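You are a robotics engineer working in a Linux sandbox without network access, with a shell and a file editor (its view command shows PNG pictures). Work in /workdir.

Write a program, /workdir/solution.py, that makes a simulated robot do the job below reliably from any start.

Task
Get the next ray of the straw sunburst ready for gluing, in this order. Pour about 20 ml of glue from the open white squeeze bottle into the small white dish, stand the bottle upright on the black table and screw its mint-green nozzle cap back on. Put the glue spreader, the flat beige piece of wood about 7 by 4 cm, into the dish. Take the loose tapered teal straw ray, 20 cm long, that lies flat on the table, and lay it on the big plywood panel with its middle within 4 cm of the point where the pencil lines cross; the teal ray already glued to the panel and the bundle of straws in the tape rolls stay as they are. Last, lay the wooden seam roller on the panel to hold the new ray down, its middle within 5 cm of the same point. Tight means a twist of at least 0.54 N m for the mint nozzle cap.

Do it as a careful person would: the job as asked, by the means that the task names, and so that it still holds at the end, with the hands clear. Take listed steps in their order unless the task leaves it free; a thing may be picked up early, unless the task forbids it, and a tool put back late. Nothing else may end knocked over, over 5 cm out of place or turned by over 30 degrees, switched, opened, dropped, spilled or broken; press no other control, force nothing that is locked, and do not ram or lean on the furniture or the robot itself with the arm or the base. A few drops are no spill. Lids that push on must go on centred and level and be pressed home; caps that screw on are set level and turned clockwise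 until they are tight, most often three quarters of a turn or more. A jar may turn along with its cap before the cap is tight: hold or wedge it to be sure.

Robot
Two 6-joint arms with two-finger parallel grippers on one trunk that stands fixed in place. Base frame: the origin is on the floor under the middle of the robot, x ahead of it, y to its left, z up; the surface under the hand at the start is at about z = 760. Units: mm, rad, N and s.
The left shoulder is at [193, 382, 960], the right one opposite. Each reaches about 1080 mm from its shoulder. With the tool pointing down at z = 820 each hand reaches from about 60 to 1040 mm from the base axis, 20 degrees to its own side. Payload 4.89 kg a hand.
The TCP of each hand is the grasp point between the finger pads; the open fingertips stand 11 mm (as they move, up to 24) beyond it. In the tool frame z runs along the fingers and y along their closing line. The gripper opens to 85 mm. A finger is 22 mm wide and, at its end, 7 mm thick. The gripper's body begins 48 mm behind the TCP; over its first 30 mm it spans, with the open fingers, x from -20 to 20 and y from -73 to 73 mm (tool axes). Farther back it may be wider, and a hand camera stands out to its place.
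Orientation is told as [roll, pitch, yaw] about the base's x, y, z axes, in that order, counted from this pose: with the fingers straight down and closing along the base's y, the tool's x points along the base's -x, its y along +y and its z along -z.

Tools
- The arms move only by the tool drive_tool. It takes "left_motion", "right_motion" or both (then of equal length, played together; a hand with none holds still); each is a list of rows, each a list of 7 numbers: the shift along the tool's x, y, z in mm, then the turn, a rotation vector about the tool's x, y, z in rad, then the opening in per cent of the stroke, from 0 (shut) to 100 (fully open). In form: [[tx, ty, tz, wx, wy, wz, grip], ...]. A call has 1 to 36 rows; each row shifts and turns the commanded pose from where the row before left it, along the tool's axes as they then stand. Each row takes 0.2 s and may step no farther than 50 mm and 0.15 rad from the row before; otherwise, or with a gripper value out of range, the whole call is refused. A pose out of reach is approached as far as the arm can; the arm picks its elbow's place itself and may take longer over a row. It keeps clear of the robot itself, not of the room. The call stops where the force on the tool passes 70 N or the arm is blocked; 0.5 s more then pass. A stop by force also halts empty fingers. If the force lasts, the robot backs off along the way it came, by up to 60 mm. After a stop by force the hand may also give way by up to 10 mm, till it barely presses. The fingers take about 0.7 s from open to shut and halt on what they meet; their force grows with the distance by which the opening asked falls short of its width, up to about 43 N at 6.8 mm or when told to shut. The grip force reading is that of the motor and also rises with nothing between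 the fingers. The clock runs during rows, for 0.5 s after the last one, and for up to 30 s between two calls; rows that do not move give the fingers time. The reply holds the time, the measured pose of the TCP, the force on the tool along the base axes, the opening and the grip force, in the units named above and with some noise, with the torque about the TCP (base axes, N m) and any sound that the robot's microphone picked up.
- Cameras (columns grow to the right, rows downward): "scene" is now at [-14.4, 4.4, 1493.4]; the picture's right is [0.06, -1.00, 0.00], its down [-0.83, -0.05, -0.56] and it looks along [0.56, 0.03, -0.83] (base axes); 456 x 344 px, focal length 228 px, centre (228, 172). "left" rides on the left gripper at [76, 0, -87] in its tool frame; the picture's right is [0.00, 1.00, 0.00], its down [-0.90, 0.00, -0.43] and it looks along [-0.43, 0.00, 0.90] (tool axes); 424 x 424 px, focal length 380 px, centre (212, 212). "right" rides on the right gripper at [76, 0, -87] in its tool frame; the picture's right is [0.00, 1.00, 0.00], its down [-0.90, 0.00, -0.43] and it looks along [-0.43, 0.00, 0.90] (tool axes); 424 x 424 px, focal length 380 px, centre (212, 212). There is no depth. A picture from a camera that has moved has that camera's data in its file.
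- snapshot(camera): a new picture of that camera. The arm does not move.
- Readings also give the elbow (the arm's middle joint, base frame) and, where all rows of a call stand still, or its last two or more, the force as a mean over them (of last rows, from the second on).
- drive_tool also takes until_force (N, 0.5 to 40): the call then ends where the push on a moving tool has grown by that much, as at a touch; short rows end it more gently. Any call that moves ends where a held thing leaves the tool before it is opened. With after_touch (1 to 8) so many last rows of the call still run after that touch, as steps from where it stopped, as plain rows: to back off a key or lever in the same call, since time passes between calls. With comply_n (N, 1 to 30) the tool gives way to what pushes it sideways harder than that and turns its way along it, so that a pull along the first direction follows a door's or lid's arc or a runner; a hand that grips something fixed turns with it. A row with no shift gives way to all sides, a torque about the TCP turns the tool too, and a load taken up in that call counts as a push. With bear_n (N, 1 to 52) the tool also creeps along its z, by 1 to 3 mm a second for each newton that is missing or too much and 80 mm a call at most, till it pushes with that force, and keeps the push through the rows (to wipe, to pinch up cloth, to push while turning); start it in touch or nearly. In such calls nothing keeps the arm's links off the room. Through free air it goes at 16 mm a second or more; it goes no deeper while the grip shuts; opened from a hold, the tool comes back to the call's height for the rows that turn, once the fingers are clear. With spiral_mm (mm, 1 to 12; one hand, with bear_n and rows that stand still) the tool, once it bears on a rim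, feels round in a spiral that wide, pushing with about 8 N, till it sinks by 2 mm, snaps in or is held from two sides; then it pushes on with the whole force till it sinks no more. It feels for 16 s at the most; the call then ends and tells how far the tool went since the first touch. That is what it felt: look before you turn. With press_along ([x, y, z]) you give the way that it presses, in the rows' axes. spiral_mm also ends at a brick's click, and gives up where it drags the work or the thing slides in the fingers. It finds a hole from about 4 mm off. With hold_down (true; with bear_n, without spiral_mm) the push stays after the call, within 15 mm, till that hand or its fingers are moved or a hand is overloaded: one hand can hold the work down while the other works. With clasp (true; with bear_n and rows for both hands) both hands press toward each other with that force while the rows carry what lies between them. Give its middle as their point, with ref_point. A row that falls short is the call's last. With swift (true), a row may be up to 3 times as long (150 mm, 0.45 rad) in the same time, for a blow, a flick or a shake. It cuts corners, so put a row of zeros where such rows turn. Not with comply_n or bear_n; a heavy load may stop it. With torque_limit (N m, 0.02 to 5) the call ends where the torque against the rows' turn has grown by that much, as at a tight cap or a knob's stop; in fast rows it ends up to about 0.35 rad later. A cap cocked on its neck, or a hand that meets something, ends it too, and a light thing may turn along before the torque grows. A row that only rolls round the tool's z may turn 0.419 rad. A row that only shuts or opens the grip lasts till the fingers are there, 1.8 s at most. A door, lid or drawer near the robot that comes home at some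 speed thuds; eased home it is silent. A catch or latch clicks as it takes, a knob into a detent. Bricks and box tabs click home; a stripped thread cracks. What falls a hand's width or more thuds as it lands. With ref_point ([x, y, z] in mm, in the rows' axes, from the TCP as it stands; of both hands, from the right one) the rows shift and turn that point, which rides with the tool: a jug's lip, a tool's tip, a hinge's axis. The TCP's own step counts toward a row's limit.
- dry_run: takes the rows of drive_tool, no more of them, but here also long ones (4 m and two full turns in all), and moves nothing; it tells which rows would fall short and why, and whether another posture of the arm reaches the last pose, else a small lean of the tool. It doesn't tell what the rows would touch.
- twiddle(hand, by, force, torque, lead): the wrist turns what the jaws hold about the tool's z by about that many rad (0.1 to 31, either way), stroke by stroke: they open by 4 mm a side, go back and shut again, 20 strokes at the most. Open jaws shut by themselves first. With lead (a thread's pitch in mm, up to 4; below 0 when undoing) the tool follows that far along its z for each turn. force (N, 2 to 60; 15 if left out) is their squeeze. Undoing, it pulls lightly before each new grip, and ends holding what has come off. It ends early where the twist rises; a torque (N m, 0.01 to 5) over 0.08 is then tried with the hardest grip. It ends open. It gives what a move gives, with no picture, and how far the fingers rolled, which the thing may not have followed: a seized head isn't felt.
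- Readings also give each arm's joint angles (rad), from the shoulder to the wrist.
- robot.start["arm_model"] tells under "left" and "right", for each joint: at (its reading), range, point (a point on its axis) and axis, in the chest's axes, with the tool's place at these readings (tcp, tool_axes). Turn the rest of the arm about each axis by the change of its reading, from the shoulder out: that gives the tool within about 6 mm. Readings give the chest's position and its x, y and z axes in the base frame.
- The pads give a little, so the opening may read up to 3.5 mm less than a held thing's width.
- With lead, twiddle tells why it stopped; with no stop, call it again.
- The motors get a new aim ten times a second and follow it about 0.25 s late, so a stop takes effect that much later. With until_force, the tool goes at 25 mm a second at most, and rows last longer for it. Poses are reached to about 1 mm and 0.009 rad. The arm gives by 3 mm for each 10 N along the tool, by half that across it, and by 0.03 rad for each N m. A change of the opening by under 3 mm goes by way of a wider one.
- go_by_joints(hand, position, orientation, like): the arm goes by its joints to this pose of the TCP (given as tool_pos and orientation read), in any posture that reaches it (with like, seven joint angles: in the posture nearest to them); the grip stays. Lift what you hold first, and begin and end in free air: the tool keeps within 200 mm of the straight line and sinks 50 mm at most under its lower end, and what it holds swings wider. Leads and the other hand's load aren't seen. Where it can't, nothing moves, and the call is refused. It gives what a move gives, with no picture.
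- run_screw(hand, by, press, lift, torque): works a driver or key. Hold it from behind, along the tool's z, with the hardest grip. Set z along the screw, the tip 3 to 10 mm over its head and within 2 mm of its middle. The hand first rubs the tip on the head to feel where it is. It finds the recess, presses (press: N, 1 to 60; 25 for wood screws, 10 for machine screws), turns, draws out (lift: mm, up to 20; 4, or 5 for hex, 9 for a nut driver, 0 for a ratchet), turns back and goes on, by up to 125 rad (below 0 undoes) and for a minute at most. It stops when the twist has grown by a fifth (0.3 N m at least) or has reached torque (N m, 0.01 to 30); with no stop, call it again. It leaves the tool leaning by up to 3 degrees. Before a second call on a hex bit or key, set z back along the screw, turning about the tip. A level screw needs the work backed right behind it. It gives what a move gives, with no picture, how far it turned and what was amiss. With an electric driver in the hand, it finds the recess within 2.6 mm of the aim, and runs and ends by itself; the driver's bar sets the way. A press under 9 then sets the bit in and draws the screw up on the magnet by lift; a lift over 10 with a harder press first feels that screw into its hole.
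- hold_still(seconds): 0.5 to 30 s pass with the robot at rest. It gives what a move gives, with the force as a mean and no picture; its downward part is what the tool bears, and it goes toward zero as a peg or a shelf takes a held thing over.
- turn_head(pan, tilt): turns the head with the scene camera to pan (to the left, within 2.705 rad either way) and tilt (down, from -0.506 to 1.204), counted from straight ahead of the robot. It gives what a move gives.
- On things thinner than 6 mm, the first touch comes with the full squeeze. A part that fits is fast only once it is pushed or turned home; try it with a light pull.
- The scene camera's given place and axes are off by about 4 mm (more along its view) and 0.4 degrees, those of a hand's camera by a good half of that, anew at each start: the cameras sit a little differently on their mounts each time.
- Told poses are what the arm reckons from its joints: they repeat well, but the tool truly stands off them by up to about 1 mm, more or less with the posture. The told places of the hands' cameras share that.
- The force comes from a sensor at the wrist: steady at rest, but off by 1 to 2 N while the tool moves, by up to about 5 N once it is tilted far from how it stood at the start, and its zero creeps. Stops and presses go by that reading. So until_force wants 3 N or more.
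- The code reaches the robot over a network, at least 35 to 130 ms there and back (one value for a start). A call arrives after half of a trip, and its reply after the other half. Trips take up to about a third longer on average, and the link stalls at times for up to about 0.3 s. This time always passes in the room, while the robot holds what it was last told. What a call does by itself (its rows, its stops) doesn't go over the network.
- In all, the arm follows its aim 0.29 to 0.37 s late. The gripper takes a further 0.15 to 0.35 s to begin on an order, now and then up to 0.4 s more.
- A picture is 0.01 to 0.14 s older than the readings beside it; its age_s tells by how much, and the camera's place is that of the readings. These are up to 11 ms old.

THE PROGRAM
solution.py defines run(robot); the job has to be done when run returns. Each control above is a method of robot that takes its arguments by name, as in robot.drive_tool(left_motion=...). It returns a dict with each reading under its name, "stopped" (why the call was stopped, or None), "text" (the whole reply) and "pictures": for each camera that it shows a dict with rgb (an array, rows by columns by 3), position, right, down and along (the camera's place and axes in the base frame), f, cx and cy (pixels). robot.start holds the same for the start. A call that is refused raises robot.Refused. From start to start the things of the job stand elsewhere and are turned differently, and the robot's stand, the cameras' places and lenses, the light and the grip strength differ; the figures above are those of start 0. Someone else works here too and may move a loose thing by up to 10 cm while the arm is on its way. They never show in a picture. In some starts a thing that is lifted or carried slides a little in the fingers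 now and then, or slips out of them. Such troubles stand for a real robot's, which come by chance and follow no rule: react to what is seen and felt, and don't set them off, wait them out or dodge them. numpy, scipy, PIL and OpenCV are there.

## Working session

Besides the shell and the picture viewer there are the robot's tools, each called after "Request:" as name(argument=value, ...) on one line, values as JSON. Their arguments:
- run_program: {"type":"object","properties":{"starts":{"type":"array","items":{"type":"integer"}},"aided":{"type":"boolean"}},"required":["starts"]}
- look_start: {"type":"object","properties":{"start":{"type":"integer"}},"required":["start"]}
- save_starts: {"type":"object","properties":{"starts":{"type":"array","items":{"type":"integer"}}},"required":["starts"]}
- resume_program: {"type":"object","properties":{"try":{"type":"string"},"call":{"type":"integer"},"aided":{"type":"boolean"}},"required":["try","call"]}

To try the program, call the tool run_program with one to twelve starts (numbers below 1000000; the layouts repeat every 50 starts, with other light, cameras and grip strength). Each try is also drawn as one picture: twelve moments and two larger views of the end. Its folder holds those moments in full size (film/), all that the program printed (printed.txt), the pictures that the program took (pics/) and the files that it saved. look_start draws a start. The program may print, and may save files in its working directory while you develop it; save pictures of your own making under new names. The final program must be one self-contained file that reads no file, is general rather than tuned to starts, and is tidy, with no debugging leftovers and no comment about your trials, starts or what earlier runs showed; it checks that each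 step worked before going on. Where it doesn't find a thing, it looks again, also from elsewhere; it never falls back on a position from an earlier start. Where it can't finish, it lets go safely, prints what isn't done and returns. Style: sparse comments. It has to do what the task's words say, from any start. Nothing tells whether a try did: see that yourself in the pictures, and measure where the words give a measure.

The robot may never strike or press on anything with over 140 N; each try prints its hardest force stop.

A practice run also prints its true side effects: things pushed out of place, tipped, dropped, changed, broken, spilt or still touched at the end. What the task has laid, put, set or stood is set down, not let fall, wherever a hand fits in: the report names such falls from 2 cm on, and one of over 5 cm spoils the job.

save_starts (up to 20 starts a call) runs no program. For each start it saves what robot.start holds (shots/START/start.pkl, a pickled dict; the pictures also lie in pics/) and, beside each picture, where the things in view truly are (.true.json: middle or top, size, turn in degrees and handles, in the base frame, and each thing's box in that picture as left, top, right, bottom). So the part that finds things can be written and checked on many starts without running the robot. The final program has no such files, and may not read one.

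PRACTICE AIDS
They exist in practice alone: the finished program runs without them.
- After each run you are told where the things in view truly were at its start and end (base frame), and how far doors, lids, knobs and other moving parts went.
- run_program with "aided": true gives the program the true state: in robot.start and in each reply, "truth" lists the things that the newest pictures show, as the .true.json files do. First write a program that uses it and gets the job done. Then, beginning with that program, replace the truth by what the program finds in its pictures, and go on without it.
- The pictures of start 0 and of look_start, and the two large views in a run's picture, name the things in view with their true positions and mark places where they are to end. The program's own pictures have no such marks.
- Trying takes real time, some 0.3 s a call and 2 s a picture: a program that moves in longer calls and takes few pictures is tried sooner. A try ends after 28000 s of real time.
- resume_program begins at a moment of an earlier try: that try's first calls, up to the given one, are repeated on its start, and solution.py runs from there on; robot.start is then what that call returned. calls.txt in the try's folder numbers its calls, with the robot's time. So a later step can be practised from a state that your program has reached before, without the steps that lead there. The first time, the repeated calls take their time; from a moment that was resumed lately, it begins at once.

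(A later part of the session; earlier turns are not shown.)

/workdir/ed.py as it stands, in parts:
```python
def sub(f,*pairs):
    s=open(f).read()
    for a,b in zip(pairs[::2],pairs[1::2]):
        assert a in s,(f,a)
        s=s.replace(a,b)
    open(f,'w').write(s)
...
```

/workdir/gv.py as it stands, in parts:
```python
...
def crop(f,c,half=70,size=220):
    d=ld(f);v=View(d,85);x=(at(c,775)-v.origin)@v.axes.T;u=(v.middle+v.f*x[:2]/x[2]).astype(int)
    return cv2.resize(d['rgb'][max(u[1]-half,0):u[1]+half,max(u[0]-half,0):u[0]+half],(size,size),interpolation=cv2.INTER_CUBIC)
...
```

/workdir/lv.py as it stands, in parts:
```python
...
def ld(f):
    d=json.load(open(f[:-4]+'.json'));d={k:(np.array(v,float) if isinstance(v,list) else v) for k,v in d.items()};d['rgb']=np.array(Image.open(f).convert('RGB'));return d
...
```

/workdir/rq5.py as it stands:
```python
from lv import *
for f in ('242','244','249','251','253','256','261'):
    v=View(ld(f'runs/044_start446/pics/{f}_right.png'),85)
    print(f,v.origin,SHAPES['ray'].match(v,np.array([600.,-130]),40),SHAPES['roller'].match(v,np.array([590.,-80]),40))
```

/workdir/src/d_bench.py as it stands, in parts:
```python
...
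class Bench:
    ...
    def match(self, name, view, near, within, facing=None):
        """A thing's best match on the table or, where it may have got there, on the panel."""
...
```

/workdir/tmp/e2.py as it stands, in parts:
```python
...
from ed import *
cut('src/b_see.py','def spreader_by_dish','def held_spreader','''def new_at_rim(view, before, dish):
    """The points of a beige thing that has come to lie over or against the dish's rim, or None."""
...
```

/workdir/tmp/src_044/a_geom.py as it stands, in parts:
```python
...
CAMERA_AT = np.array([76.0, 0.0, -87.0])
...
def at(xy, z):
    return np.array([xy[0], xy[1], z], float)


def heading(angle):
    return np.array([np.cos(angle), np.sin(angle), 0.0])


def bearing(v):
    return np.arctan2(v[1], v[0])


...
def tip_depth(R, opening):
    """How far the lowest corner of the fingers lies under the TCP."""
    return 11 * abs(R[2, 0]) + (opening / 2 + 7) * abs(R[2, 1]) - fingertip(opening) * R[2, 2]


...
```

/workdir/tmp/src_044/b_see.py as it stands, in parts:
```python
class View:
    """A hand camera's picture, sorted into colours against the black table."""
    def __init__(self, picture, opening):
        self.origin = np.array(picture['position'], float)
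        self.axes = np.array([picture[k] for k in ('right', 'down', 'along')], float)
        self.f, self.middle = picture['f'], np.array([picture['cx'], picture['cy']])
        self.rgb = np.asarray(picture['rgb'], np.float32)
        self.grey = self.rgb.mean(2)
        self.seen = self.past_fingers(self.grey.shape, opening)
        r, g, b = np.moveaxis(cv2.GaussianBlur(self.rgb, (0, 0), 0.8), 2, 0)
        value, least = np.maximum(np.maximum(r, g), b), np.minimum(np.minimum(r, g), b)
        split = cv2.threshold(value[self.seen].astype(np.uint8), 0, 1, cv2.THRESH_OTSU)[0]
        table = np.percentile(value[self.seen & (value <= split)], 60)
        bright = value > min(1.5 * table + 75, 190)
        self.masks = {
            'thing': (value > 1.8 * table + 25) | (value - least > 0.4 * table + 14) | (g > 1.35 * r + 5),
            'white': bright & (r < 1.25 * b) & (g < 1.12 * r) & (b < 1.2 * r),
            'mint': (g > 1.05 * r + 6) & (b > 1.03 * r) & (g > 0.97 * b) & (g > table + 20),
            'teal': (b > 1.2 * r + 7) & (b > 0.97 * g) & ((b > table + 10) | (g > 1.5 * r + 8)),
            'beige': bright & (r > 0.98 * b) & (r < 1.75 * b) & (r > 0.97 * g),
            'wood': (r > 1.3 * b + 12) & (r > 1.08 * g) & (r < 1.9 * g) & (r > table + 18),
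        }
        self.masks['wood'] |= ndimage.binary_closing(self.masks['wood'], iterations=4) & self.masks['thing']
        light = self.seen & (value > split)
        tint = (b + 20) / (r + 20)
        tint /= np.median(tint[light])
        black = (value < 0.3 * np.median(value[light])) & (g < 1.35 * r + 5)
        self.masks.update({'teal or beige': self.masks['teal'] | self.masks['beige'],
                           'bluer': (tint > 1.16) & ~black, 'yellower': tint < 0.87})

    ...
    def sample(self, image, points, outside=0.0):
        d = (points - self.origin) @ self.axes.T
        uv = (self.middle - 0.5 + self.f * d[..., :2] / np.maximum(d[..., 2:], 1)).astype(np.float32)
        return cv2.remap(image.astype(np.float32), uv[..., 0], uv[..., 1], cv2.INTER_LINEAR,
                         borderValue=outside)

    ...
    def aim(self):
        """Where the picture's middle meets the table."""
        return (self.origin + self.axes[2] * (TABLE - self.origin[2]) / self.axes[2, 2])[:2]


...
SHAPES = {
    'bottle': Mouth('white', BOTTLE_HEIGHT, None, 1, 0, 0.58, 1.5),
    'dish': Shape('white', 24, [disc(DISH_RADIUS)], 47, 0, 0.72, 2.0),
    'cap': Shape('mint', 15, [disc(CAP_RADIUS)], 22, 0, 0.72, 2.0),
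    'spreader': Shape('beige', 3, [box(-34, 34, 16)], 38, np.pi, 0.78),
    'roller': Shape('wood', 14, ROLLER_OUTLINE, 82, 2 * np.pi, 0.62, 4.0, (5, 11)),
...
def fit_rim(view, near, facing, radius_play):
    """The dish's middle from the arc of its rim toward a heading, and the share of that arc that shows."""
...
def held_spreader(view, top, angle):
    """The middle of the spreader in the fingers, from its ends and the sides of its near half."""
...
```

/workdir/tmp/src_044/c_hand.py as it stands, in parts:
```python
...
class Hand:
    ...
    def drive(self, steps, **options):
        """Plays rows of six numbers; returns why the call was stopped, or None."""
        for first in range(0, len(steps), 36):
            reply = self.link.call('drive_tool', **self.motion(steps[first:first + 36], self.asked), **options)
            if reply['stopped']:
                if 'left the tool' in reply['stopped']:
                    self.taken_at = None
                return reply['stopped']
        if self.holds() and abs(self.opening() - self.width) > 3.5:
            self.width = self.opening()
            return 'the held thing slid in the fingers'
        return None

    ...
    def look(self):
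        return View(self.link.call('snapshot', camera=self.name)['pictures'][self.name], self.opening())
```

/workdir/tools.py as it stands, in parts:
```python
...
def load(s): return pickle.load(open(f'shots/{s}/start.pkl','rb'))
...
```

View /workdir/tmp.png

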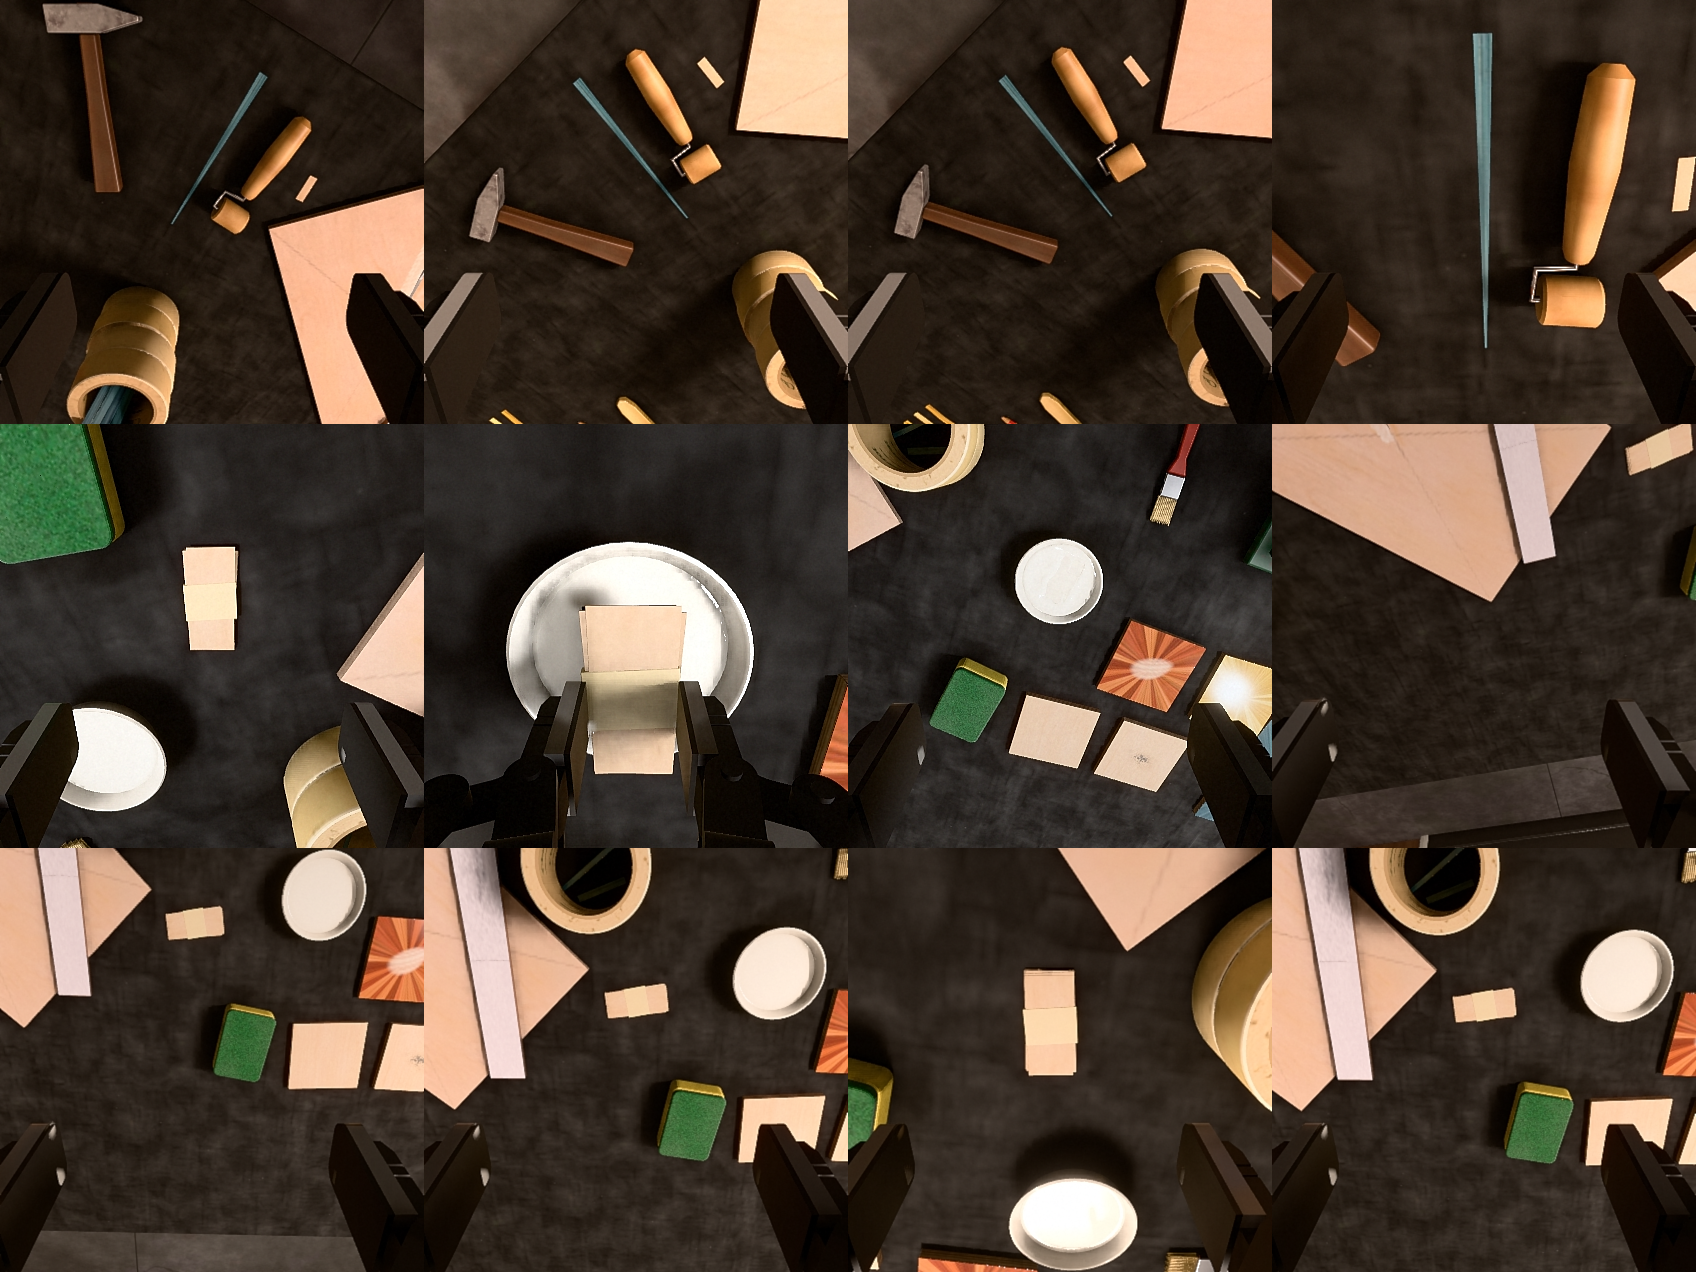

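```bash
cd /workdir; python3 - <<'E'
from PIL import Image
fs=['419/pics/238_left','419/pics/247_left','419/pics/250_left','419/pics/264_left','410/pics/237_left','410/pics/243_left','407','412']
import glob
im=Image.new('RGB',(424*4,424*2))
for i,f in enumerate(fs[:6]):
    a=Image.open(f'runs/044_start{f}.png')
    if '243' in f: a=a.crop((150,100,270,220)).resize((424,424),Image.BICUBIC)
    im.paste(a,(424*(i%4),424*(i//4)))
im.save('tmp.png')
E
cat > rq6.py <<'E'
from lv import *
import glob
for r in sorted(glob.glob('runs/03[068]_*')+glob.glob('runs/04[04]_*')):
    best=None
    for f in sorted(glob.glob(r+'/pics/*_right.png')):
        d=json.load(open(f[:-4]+'.json'))
        if abs(d['position'][2]-968)<4 and d['position'][1]<0: best=f;break
    if not best: continue
    a=cv2.GaussianBlur(ld(best)['rgb'].astype(np.float32),(0,0),.8)
    v=View(ld(best),85);t=np.median(a[40:250,60:140].reshape(-1,3),0)
    s=a[50:120,190:235].reshape(-1,3);m=s[:,1]>(s[:,1].max()+t[1])/2+5;c=np.median(s[m],0)
    print(r[5:],t.round(),c.round(),'tab b/r %.2f g/r %.2f ray b/r %.2f g/r %.2f b/g %.2f'%(t[2]/t[0],t[1]/t[0],c[2]/c[0],c[1]/c[0],c[2]/c[1]),'%.2f'%SHAPES['ray'].match(v,v.aim(),60,0.)[0],best[-13:-10])
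E
python3 rq6.py; sed -n 186,235p runs/044_start419/calls.txt | tr '\n' ';' | sed 's/drive_tool/d/g;s/snapshot/S/g'
```

```text
030_start108 [44. 45. 46.] [102. 154. 173.] tab b/r 1.05 g/r 1.03 ray b/r 1.70 g/r 1.51 b/g 1.12 0.96 244
030_start110 [38. 34. 33.] [ 91. 132. 146.] tab b/r 0.86 g/r 0.89 ray b/r 1.60 g/r 1.45 b/g 1.11 0.94 236
030_start114 [26. 26. 35.] [ 82. 126. 153.] tab b/r 1.34 g/r 1.01 ray b/r 1.87 g/r 1.54 b/g 1.21 0.97 233
030_start127 [38. 33. 34.] [ 91. 138. 156.] tab b/r 0.90 g/r 0.88 ray b/r 1.72 g/r 1.52 b/g 1.13 0.98 254
030_start133 [50. 48. 45.] [113. 162. 176.] tab b/r 0.92 g/r 0.96 ray b/r 1.55 g/r 1.43 b/g 1.09 0.94 246
030_start140 [42. 40. 39.] [ 94. 138. 154.] tab b/r 0.93 g/r 0.95 ray b/r 1.63 g/r 1.46 b/g 1.12 0.96 255
030_start147 [41. 40. 38.] [ 98. 146. 161.] tab b/r 0.92 g/r 0.97 ray b/r 1.64 g/r 1.48 b/g 1.10 0.96 249
030_start262 [26. 26. 22.] [ 68. 110. 121.] tab b/r 0.83 g/r 0.99 ray b/r 1.79 g/r 1.62 b/g 1.10 0.97 258
036_start311 [40. 31. 22.] [ 87. 124. 127.] tab b/r 0.55 g/r 0.79 ray b/r 1.47 g/r 1.43 b/g 1.03 0.79 241
036_start315 [44. 50. 56.] [114. 180. 215.] tab b/r 1.28 g/r 1.14 ray b/r 1.89 g/r 1.58 b/g 1.19 0.94 238
036_start317 [49. 45. 47.] [107. 152. 171.] tab b/r 0.96 g/r 0.93 ray b/r 1.60 g/r 1.42 b/g 1.12 0.95 256
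036_start318 [29. 27. 29.] [ 77. 119. 134.] tab b/r 1.01 g/r 0.95 ray b/r 1.75 g/r 1.54 b/g 1.13 0.97 269
036_start323 [46. 43. 49.] [111. 157. 182.] tab b/r 1.06 g/r 0.93 ray b/r 1.64 g/r 1.42 b/g 1.16 0.96 321
036_start330 [24. 25. 28.] [ 69. 111. 130.] tab b/r 1.16 g/r 1.02 ray b/r 1.88 g/r 1.60 b/g 1.18 0.96 240
036_start332 [40. 34. 26.] [ 87. 122. 129.] tab b/r 0.66 g/r 0.84 ray b/r 1.48 g/r 1.41 b/g 1.05 0.88 251
038_start328 [44. 44. 45.] [104. 155. 172.] tab b/r 1.02 g/r 1.01 ray b/r 1.65 g/r 1.49 b/g 1.11 0.97 249
038_start336 [40. 42. 48.] [ 89. 136. 161.] tab b/r 1.19 g/r 1.05 ray b/r 1.80 g/r 1.52 b/g 1.19 0.98 239
038_start337 [59. 55. 54.] [121. 169. 184.] tab b/r 0.91 g/r 0.93 ray b/r 1.52 g/r 1.39 b/g 1.09 0.94 253
038_start339 [38. 36. 35.] [ 90. 137. 151.] tab b/r 0.92 g/r 0.96 ray b/r 1.67 g/r 1.52 b/g 1.10 0.96 257
040_start343 [35. 32. 32.] [ 89. 131. 144.] tab b/r 0.92 g/r 0.92 ray b/r 1.61 g/r 1.46 b/g 1.10 0.90 247
040_start344 [28. 31. 34.] [ 76. 124. 147.] tab b/r 1.22 g/r 1.10 ray b/r 1.94 g/r 1.64 b/g 1.18 0.97 247
040_start345 [32. 33. 32.] [ 85. 134. 153.] tab b/r 0.99 g/r 1.01 ray b/r 1.80 g/r 1.57 b/g 1.14 0.97 273
040_start348 [32. 27. 21.] [ 79. 116. 120.] tab b/r 0.64 g/r 0.84 ray b/r 1.52 g/r 1.46 b/g 1.04 0.73 265
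040_start349 [33. 32. 26.] [ 77. 125. 137.] tab b/r 0.78 g/r 0.98 ray b/r 1.77 g/r 1.62 b/g 1.10 0.94 268
040_start378 [65. 67. 65.] [130. 191. 207.] tab b/r 1.00 g/r 1.03 ray b/r 1.60 g/r 1.47 b/g 1.09 0.96 261
044_start402 [69. 67. 71.] [125. 178. 203.] tab b/r 1.03 g/r 0.98 ray b/r 1.63 g/r 1.42 b/g 1.14 0.99 254
044_start407 [58. 52. 50.] [121. 163. 180.] tab b/r 0.86 g/r 0.88 ray b/r 1.48 g/r 1.35 b/g 1.10 0.93 245
044_start410 [35. 29. 25.] [ 82. 120. 130.] tab b/r 0.72 g/r 0.83 ray b/r 1.59 g/r 1.47 b/g 1.08 0.88 259
044_start412 [36. 36. 35.] [ 90. 137. 154.] tab b/r 0.96 g/r 0.98 ray b/r 1.71 g/r 1.52 b/g 1.12 0.97 285
044_start419 [34. 29. 23.] [ 76. 115. 123.] tab b/r 0.69 g/r 0.87 ray b/r 1.62 g/r 1.51 b/g 1.07 0.91 277
044_start421 [44. 41. 34.] [ 93. 134. 141.] tab b/r 0.79 g/r 0.93 ray b/r 1.53 g/r 1.44 b/g 1.06 0.91 479
044_start426 [47. 43. 42.] [104. 145. 161.] tab b/r 0.91 g/r 0.91 ray b/r 1.54 g/r 1.39 b/g 1.11 0.93 246
044_start429 [37. 39. 39.] [ 88. 136. 153.] tab b/r 1.05 g/r 1.05 ray b/r 1.73 g/r 1.54 b/g 1.12 0.97 262
044_start435 [24. 26. 29.] [ 73. 121. 140.] tab b/r 1.21 g/r 1.11 ray b/r 1.92 g/r 1.65 b/g 1.16 0.96 237
044_start446 [45. 34. 25.] [106. 137. 135.] tab b/r 0.55 g/r 0.76 ray b/r 1.27 g/r 1.29 b/g 0.99 0.17 253
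186 304.0 s d;187 304.1 s S;188 308.3 s d;189 313.2 s d;190 313.2 s S;191 318.1 s d;192 322.8 s d;193 322.9 s S;194 324.3 s d;195 324.4 s S;196 328.5 s d;197 328.6 s S;198 329.9 s d;199 332.7 s d;200 333.6 s d;201 335.3 s d;202 337.2 s d;203 338.5 s d;204 340.0 s d;205 343.5 s d;206 343.5 s S;207 347.3 s d;208 347.4 s S;209 348.8 s d;210 351.6 s d;211 352.4 s d;212 353.9 s d;213 355.9 s d;214 357.1 s d;215 358.7 s d;216 361.8 s d;217 361.8 s S;218 366.2 s d;219 366.3 s S;220 367.6 s d;221 370.4 s d;222 371.3 s d;223 372.6 s d;224 374.0 s d;225 380.0 s d;226 381.5 s d;227 383.0 s d;228 384.9 s d;229 388.0 s d;230 388.9 s d;231 392.3 s d;232 392.4 s S;233 395.7 s d;234 395.8 s S;235 397.4 s d;
```

View /workdir/tmp.png

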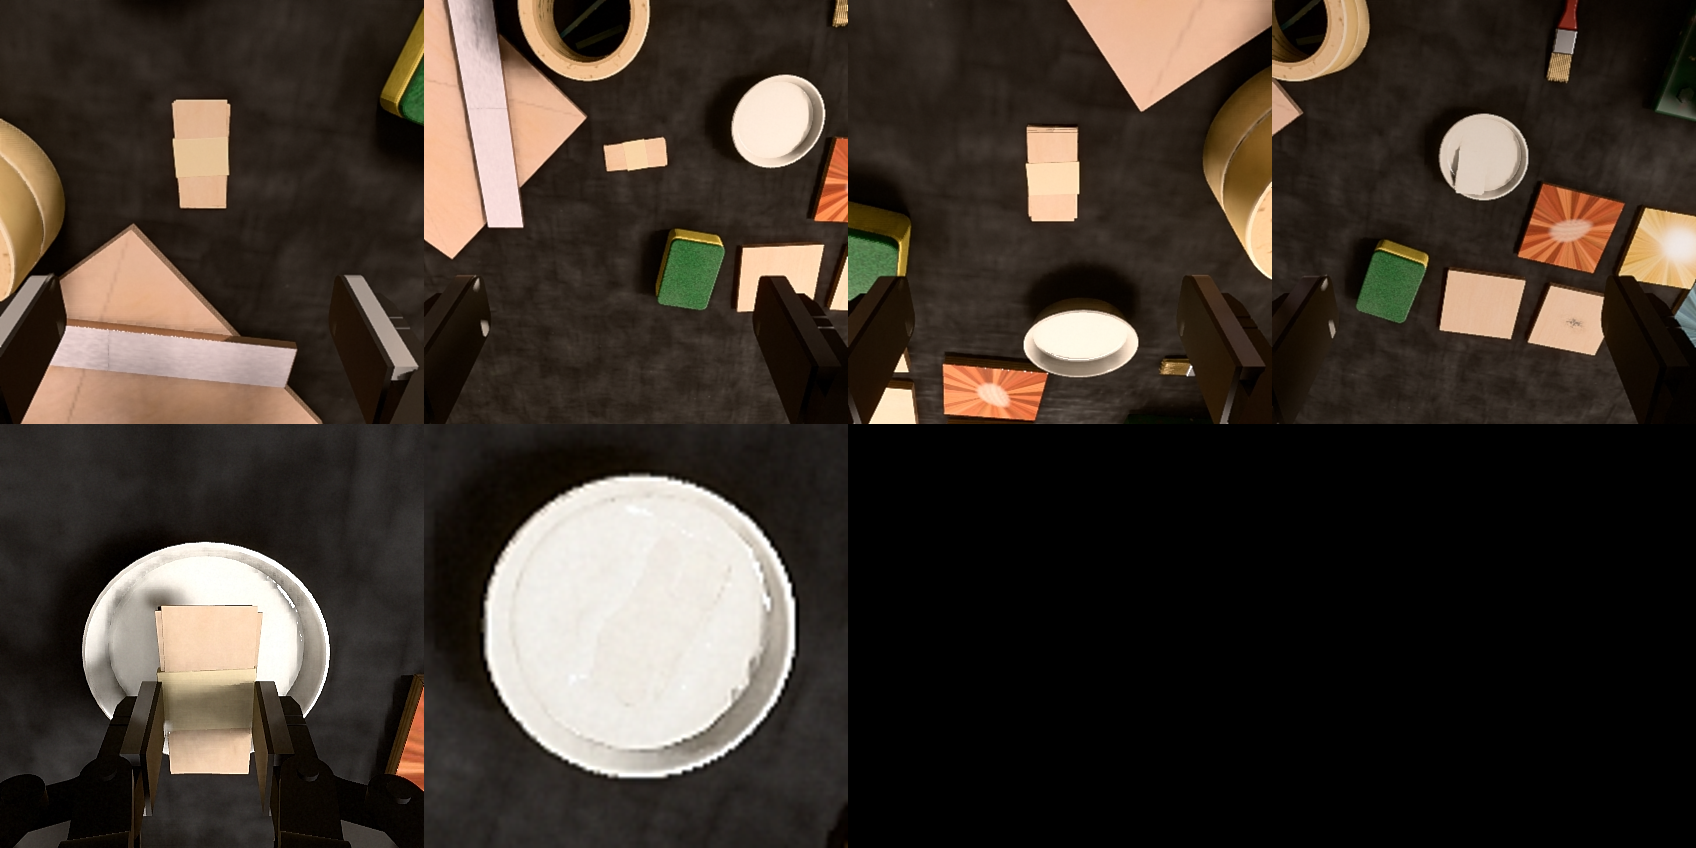

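```bash
cd /workdir; python3 - <<'E'
from ed import *
sub('src/b_see.py',"""        bright = value > min(1.5 * table + 75, 190)
""","""        bright = value > min(1.5 * table + 75, 190)
        # Warm light, as it shows on the table, takes blue and green from the straw.
        warmth = np.clip(np.median(((r + 8) / (b + 8))[self.seen & (value <= split)]), 1, 1.7)
""","""            'teal': (b > 1.2 * r + 7) & (b > 0.97 * g) & ((b > table + 10) | (g > 1.5 * r + 8)),
""","""            'teal': ((b * warmth ** 0.6 > 1.2 * r + 7) & (b * warmth ** 0.25 > 0.97 * g)
                     & ((b * warmth ** 0.6 > table + 10) | (g > 1.5 * r + 8))),
""")
E
./mk.sh; python3 rq5.py | cut -c1-110; python3 rq6.py | awk '{print $1,$(NF-1)}' | tr '\n' ' '; echo; ls runs/044_start421/pics/*.png | sed 's/.*\///;s/.png//' | awk -F_ '$1>150 && $1<430' | tr '\n' ' '
cat > rq7.py <<'E'
from lv import *
import glob
ims=[]
for r in sorted(glob.glob('runs/04[04]_*')+glob.glob('runs/036_*')):
    for f in sorted(glob.glob(r+'/pics/*_left.png')):
        d=json.load(open(f[:-4]+'.json'))
        if 860<d['position'][2]<945 and d['along'][2]<-.7 and d['position'][0]>520 and int(f[-12:-9])>190:
            d=ld(f);v=View(d,32);A=np.array([d['right'],d['down'],d['along']])
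            R=A.T@np.array([[0,1,0],[-.903,0,-.43],[-.43,0,.903]]);p=d['position']-R@CAMERA_AT
            tip=p+R[:,2]*(tip_depth(R,32)-2)/-R[2,2]
            angle=bearing(-R[:,0]);top=at(tip,tip[2]+2)
            m,share=fit_rim(v,tip[:2],angle+np.pi,3)
            if share<.4: continue
            h=held_spreader(v,at(m,top[2]),angle);Q=np.array([heading(angle)[:2],heading(angle+np.pi/2)[:2]])
            print(r[5:],f[-12:-9],'lean %.0f'%np.degrees(np.arcsin(R[2,0])),'share %.2f'%share,'z %.1f'%top[2],'rim-tip',Q@(m-tip[:2]),'held-tip',Q@(h-tip[:2]))
E
python3 rq7.py
```

```text
242 [ 490.6 -189.9 1179.1] (np.float32(0.9685087), array([ 601., -129.]), np.float64(6.237623762376239)) (np.f
244 [ 506.9  -50.1 1178.8] (np.float32(0.9723384), array([ 601., -131.]), np.float64(6.237623762376239)) (np.f
249 [ 490.5 -189.1 1177.8] (np.float32(0.9675619), array([ 601., -129.]), np.float64(6.237623762376239)) (np.f
251 [ 503.4  -48.9 1178.2] (np.float32(0.9677664), array([ 602., -131.]), np.float64(6.237623762376239)) (np.f
253 [ 500.3 -124.1  968.5] (np.float32(0.94958556), array([ 602., -130.]), np.float64(6.237623762376239)) (np.
256 [ 490.1 -190.  1177.7] (np.float32(0.9658036), array([ 601., -129.]), np.float64(6.237623762376239)) (np.f
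261 [ 501.1 -123.9  967.9] (np.float32(0.95358914), array([ 601., -130.]), np.float64(6.237623762376239)) (np.
030_start108 0.96 030_start110 0.96 030_start114 0.97 030_start127 0.99 030_start133 0.95 030_start140 0.96 030_start147 0.96 030_start262 0.98 036_start311 0.93 036_start315 0.94 036_start317 0.96 036_start318 0.97 036_start323 0.96 036_start330 0.96 036_start332 0.95 038_start328 0.97 038_start336 0.98 038_start337 0.95 038_start339 0.96 040_start343 0.91 040_start344 0.97 040_start345 0.97 040_start348 0.96 040_start349 0.95 040_start378 0.96 044_start402 0.99 044_start407 0.96 044_start410 0.95 044_start412 0.97 044_start419 0.94 044_start421 0.95 044_start426 0.96 044_start429 0.97 044_start435 0.96 044_start446 0.95 
153_right 155_right 157_right 159_right 161_right 163_right 165_right 167_right 171_left 172_right 177_right 191_left 198_left 200_left 206_left 209_left 211_left 219_left 221_left 227_left 230_left 233_left 240_left 242_left 248_left 255_left 257_left 263_left 277_left 283_left 286_left 291_left 294_left 296_left 304_left 306_left 312_left 315_left 317_left 325_left 327_left 332_left 335_left 337_left 345_left 347_left 353_left 366_left 373_left 375_left 380_left 387_left 389_left 391_left 397_left 400_left 402_left 406_left 036_start311 223 lean -0 share 1.00 z 807.1 rim-tip [-2.63 -0.6 ] held-tip [-1.98 -1.  ]
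036_start315 220 lean -0 share 1.00 z 806.6 rim-tip [-2.4  -1.62] held-tip [-2.65 -0.27]
036_start317 236 lean 0 share 1.00 z 807.4 rim-tip [ 1.06 -2.24] held-tip [-0.19 -0.69]
036_start318 249 lean -0 share 1.00 z 807.4 rim-tip [-0.52 -0.16] held-tip [-1.97 -0.11]
036_start323 304 lean -0 share 1.00 z 806.9 rim-tip [-1.57  0.14] held-tip [ 0.33 -0.91]
036_start330 222 lean -0 share 1.00 z 806.4 rim-tip [-0.95 -1.02] held-tip [-1.2  -0.92]
036_start332 233 lean -0 share 1.00 z 807.3 rim-tip [-2.95 -1.17] held-tip [-0.5  -1.47]
040_start343 229 lean 0 share 1.00 z 808.0 rim-tip [-0.66 -1.91] held-tip [-2.41 -0.21]
040_start344 227 lean 0 share 1.00 z 808.4 rim-tip [ 0.8  -0.89] held-tip [-0.6  -0.74]
040_start345 256 lean -0 share 1.00 z 806.5 rim-tip [ 1.2  -0.54] held-tip [-0.25  2.71]
040_start348 248 lean -0 share 1.00 z 807.8 rim-tip [-1.77 -0.41] held-tip [-1.37 -0.56]
040_start349 251 lean -0 share 1.00 z 807.8 rim-tip [-4.03 -2.81] held-tip [-1.93 -3.01]
040_start378 241 lean -0 share 1.00 z 808.2 rim-tip [-2.46  1.44] held-tip [-1.71 -0.81]
044_start402 231 lean -0 share 1.00 z 808.6 rim-tip [ 0.56 -1.73] held-tip [-0.24 -0.93]
044_start407 225 lean -0 share 1.00 z 807.3 rim-tip [-4.44 -0.49] held-tip [-3.74 -2.04]
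044_start410 237 lean 0 share 1.00 z 807.5 rim-tip [-2.46 -2.21] held-tip [-1.31 -1.06]
044_start412 263 lean -0 share 1.00 z 806.8 rim-tip [-0.77 -1.44] held-tip [-0.57 -0.34]
044_start421 461 lean 0 share 1.00 z 807.3 rim-tip [-0.6  0.4] held-tip [ 2.2  -1.65]
044_start426 226 lean -0 share 1.00 z 807.4 rim-tip [-3.43  2.14] held-tip [-1.93 -2.56]
044_start429 242 lean 0 share 1.00 z 806.5 rim-tip [ 0.38 -0.61] held-tip [-2.42  1.29]
044_start435 217 lean 0 share 1.00 z 807.6 rim-tip [ 1.87 -0.74] held-tip [-0.83  2.16]
044_start446 229 lean -0 share 1.00 z 807.6 rim-tip [-4.16  4.28] held-tip [0.24 0.78]
```

```bash
cd /workdir; cat > rq8.py <<'E'
from lv import *
ims=[]
for f in ('410/pics/237','407/pics/225','412/pics/263','435/pics/217'):
    d=ld(f'runs/044_start{f}_left.png');v=View(d,32);A=np.array([d['right'],d['down'],d['along']])
    R=A.T@np.array([[0,1,0],[-.903,0,-.43],[-.43,0,.903]]);p=d['position']-R@CAMERA_AT
    tip=p+R[:,2]*(tip_depth(R,32)-2)/-R[2,2];angle=bearing(-R[:,0]);top=at(tip,tip[2]+2)
    h=held_spreader(v,top,angle)
    u,w=np.meshgrid(np.arange(-42,42,.125),np.arange(-26,26,.125),indexing='ij')
    P=at(h,top[2])+u[...,None]*heading(angle)+w[...,None]*heading(angle+np.pi/2)
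    im=np.dstack([v.sample(v.rgb[...,k],P) for k in range(3)]).astype(np.uint8)
    for x in (8,76): im[x*8,::4]=(0,0,255)
    for y in (10,42): im[::4,y*8]=(0,0,255)
    ims.append(im)
top=np.hstack(ims)
row=np.hstack([ld(f'runs/044_start421/pics/{k}_left.png')['rgb'] for k in (198,200,206,209)])[:,:top.shape[1]]
Image.fromarray(np.vstack([top,row])).save('tmp.png')
for k in (191,198,200,206,209,211,219,221,227,230,233,240,242,248,255,257,380,387,389,391,397,400,402,406):
    d=ld(f'runs/044_start421/pics/{k}_left.png');v=View(d,85)
    s,xy,_=SHAPES['bottle'].match(v,np.array([500.,215]),40);print(k,d['position'],'%.2f'%s,xy)
E
python3 rq8.py; sed -n 150,200p runs/044_start421/calls.txt | tr '\n' ';' | sed 's/drive_tool/d/g;s/snapshot/S/g'
```

```text
191 [ 489.8  139.2 1039.7] 0.49 [502.5 212. ]
198 [ 389.   265.1 1178. ] 0.21 [469.  215.5]
200 [ 509.8  338.2 1177. ] 0.57 [499.5 211. ]
206 [ 486.1  135.4 1036.8] 0.60 [502.  211.5]
209 [ 486.   135.7 1036.9] 0.53 [503.  211.5]
211 [ 511.   285.  1037.7] 0.68 [501. 212.]
219 [ 387.1  264.8 1176.9] 0.27 [501.  212.5]
221 [ 509.9  336.6 1177. ] 0.56 [500. 211.]
227 [ 488.5  136.8 1037.6] 0.59 [502. 212.]
230 [ 488.3  136.9 1037.6] 0.53 [502.  212.5]
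233 [ 512.8  286.1 1038. ] 0.69 [500.  212.5]
240 [ 386.9  265.7 1177.7] 0.29 [500.5 213. ]
242 [ 508.4  336.4 1177.5] 0.54 [499. 211.]
248 [ 486.7  136.6 1037.9] 0.45 [501.5 213. ]
255 [ 384.8  265.2 1176.2] 0.18 [500.  251.5]
257 [ 508.1  335.  1177.5] 0.56 [499.5 212. ]
380 [ 484.1  139.7 1038.6] 0.47 [498.5 215.5]
387 [ 384.1  267.3 1177.1] 0.30 [498.5 215.5]
389 [ 505.4  338.9 1177.7] 0.53 [498.5 214. ]
391 [ 406.5  126.8 1175.7] 0.65 [499.5 214. ]
397 [ 485.8  138.7 1039.7] 0.60 [499.5 215. ]
400 [ 485.6  139.1 1039.7] 0.56 [497.5 216.5]
402 [ 510.6  288.5 1039.4] 0.65 [497. 216.]
406 [481.9 296.4 942. ] 0.00 [456.5 171.5]
150 234.3 s d;151 242.0 s d;152 242.1 s S;153 247.7 s d;154 247.7 s dry_run;155 253.5 s d;156 256.9 s d;157 258.2 s d;158 260.9 s d;159 262.5 s d;160 266.8 s d;161 273.3 s d;162 275.1 s d;163 280.1 s d;164 280.1 s S;165 282.1 s d;166 283.8 s d;167 289.5 s d;168 290.8 s d;169 294.8 s d;170 294.8 s S;171 298.1 s d;172 298.1 s S;173 302.4 s d;174 308.7 s d;175 310.4 s d;176 315.3 s d;177 315.4 s S;178 317.3 s d;179 319.3 s d;180 319.4 s S;181 322.3 s d;182 322.4 s S;183 323.8 s d;184 326.3 s d;185 328.0 s d;186 333.7 s d;187 335.0 s d;188 337.9 s d;189 338.0 s S;190 341.2 s d;191 341.3 s S;192 345.6 s d;193 351.9 s d;194 353.6 s d;195 358.5 s d;196 358.6 s S;197 360.5 s d;198 362.5 s d;199 362.6 s S;200 365.6 s d;
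```

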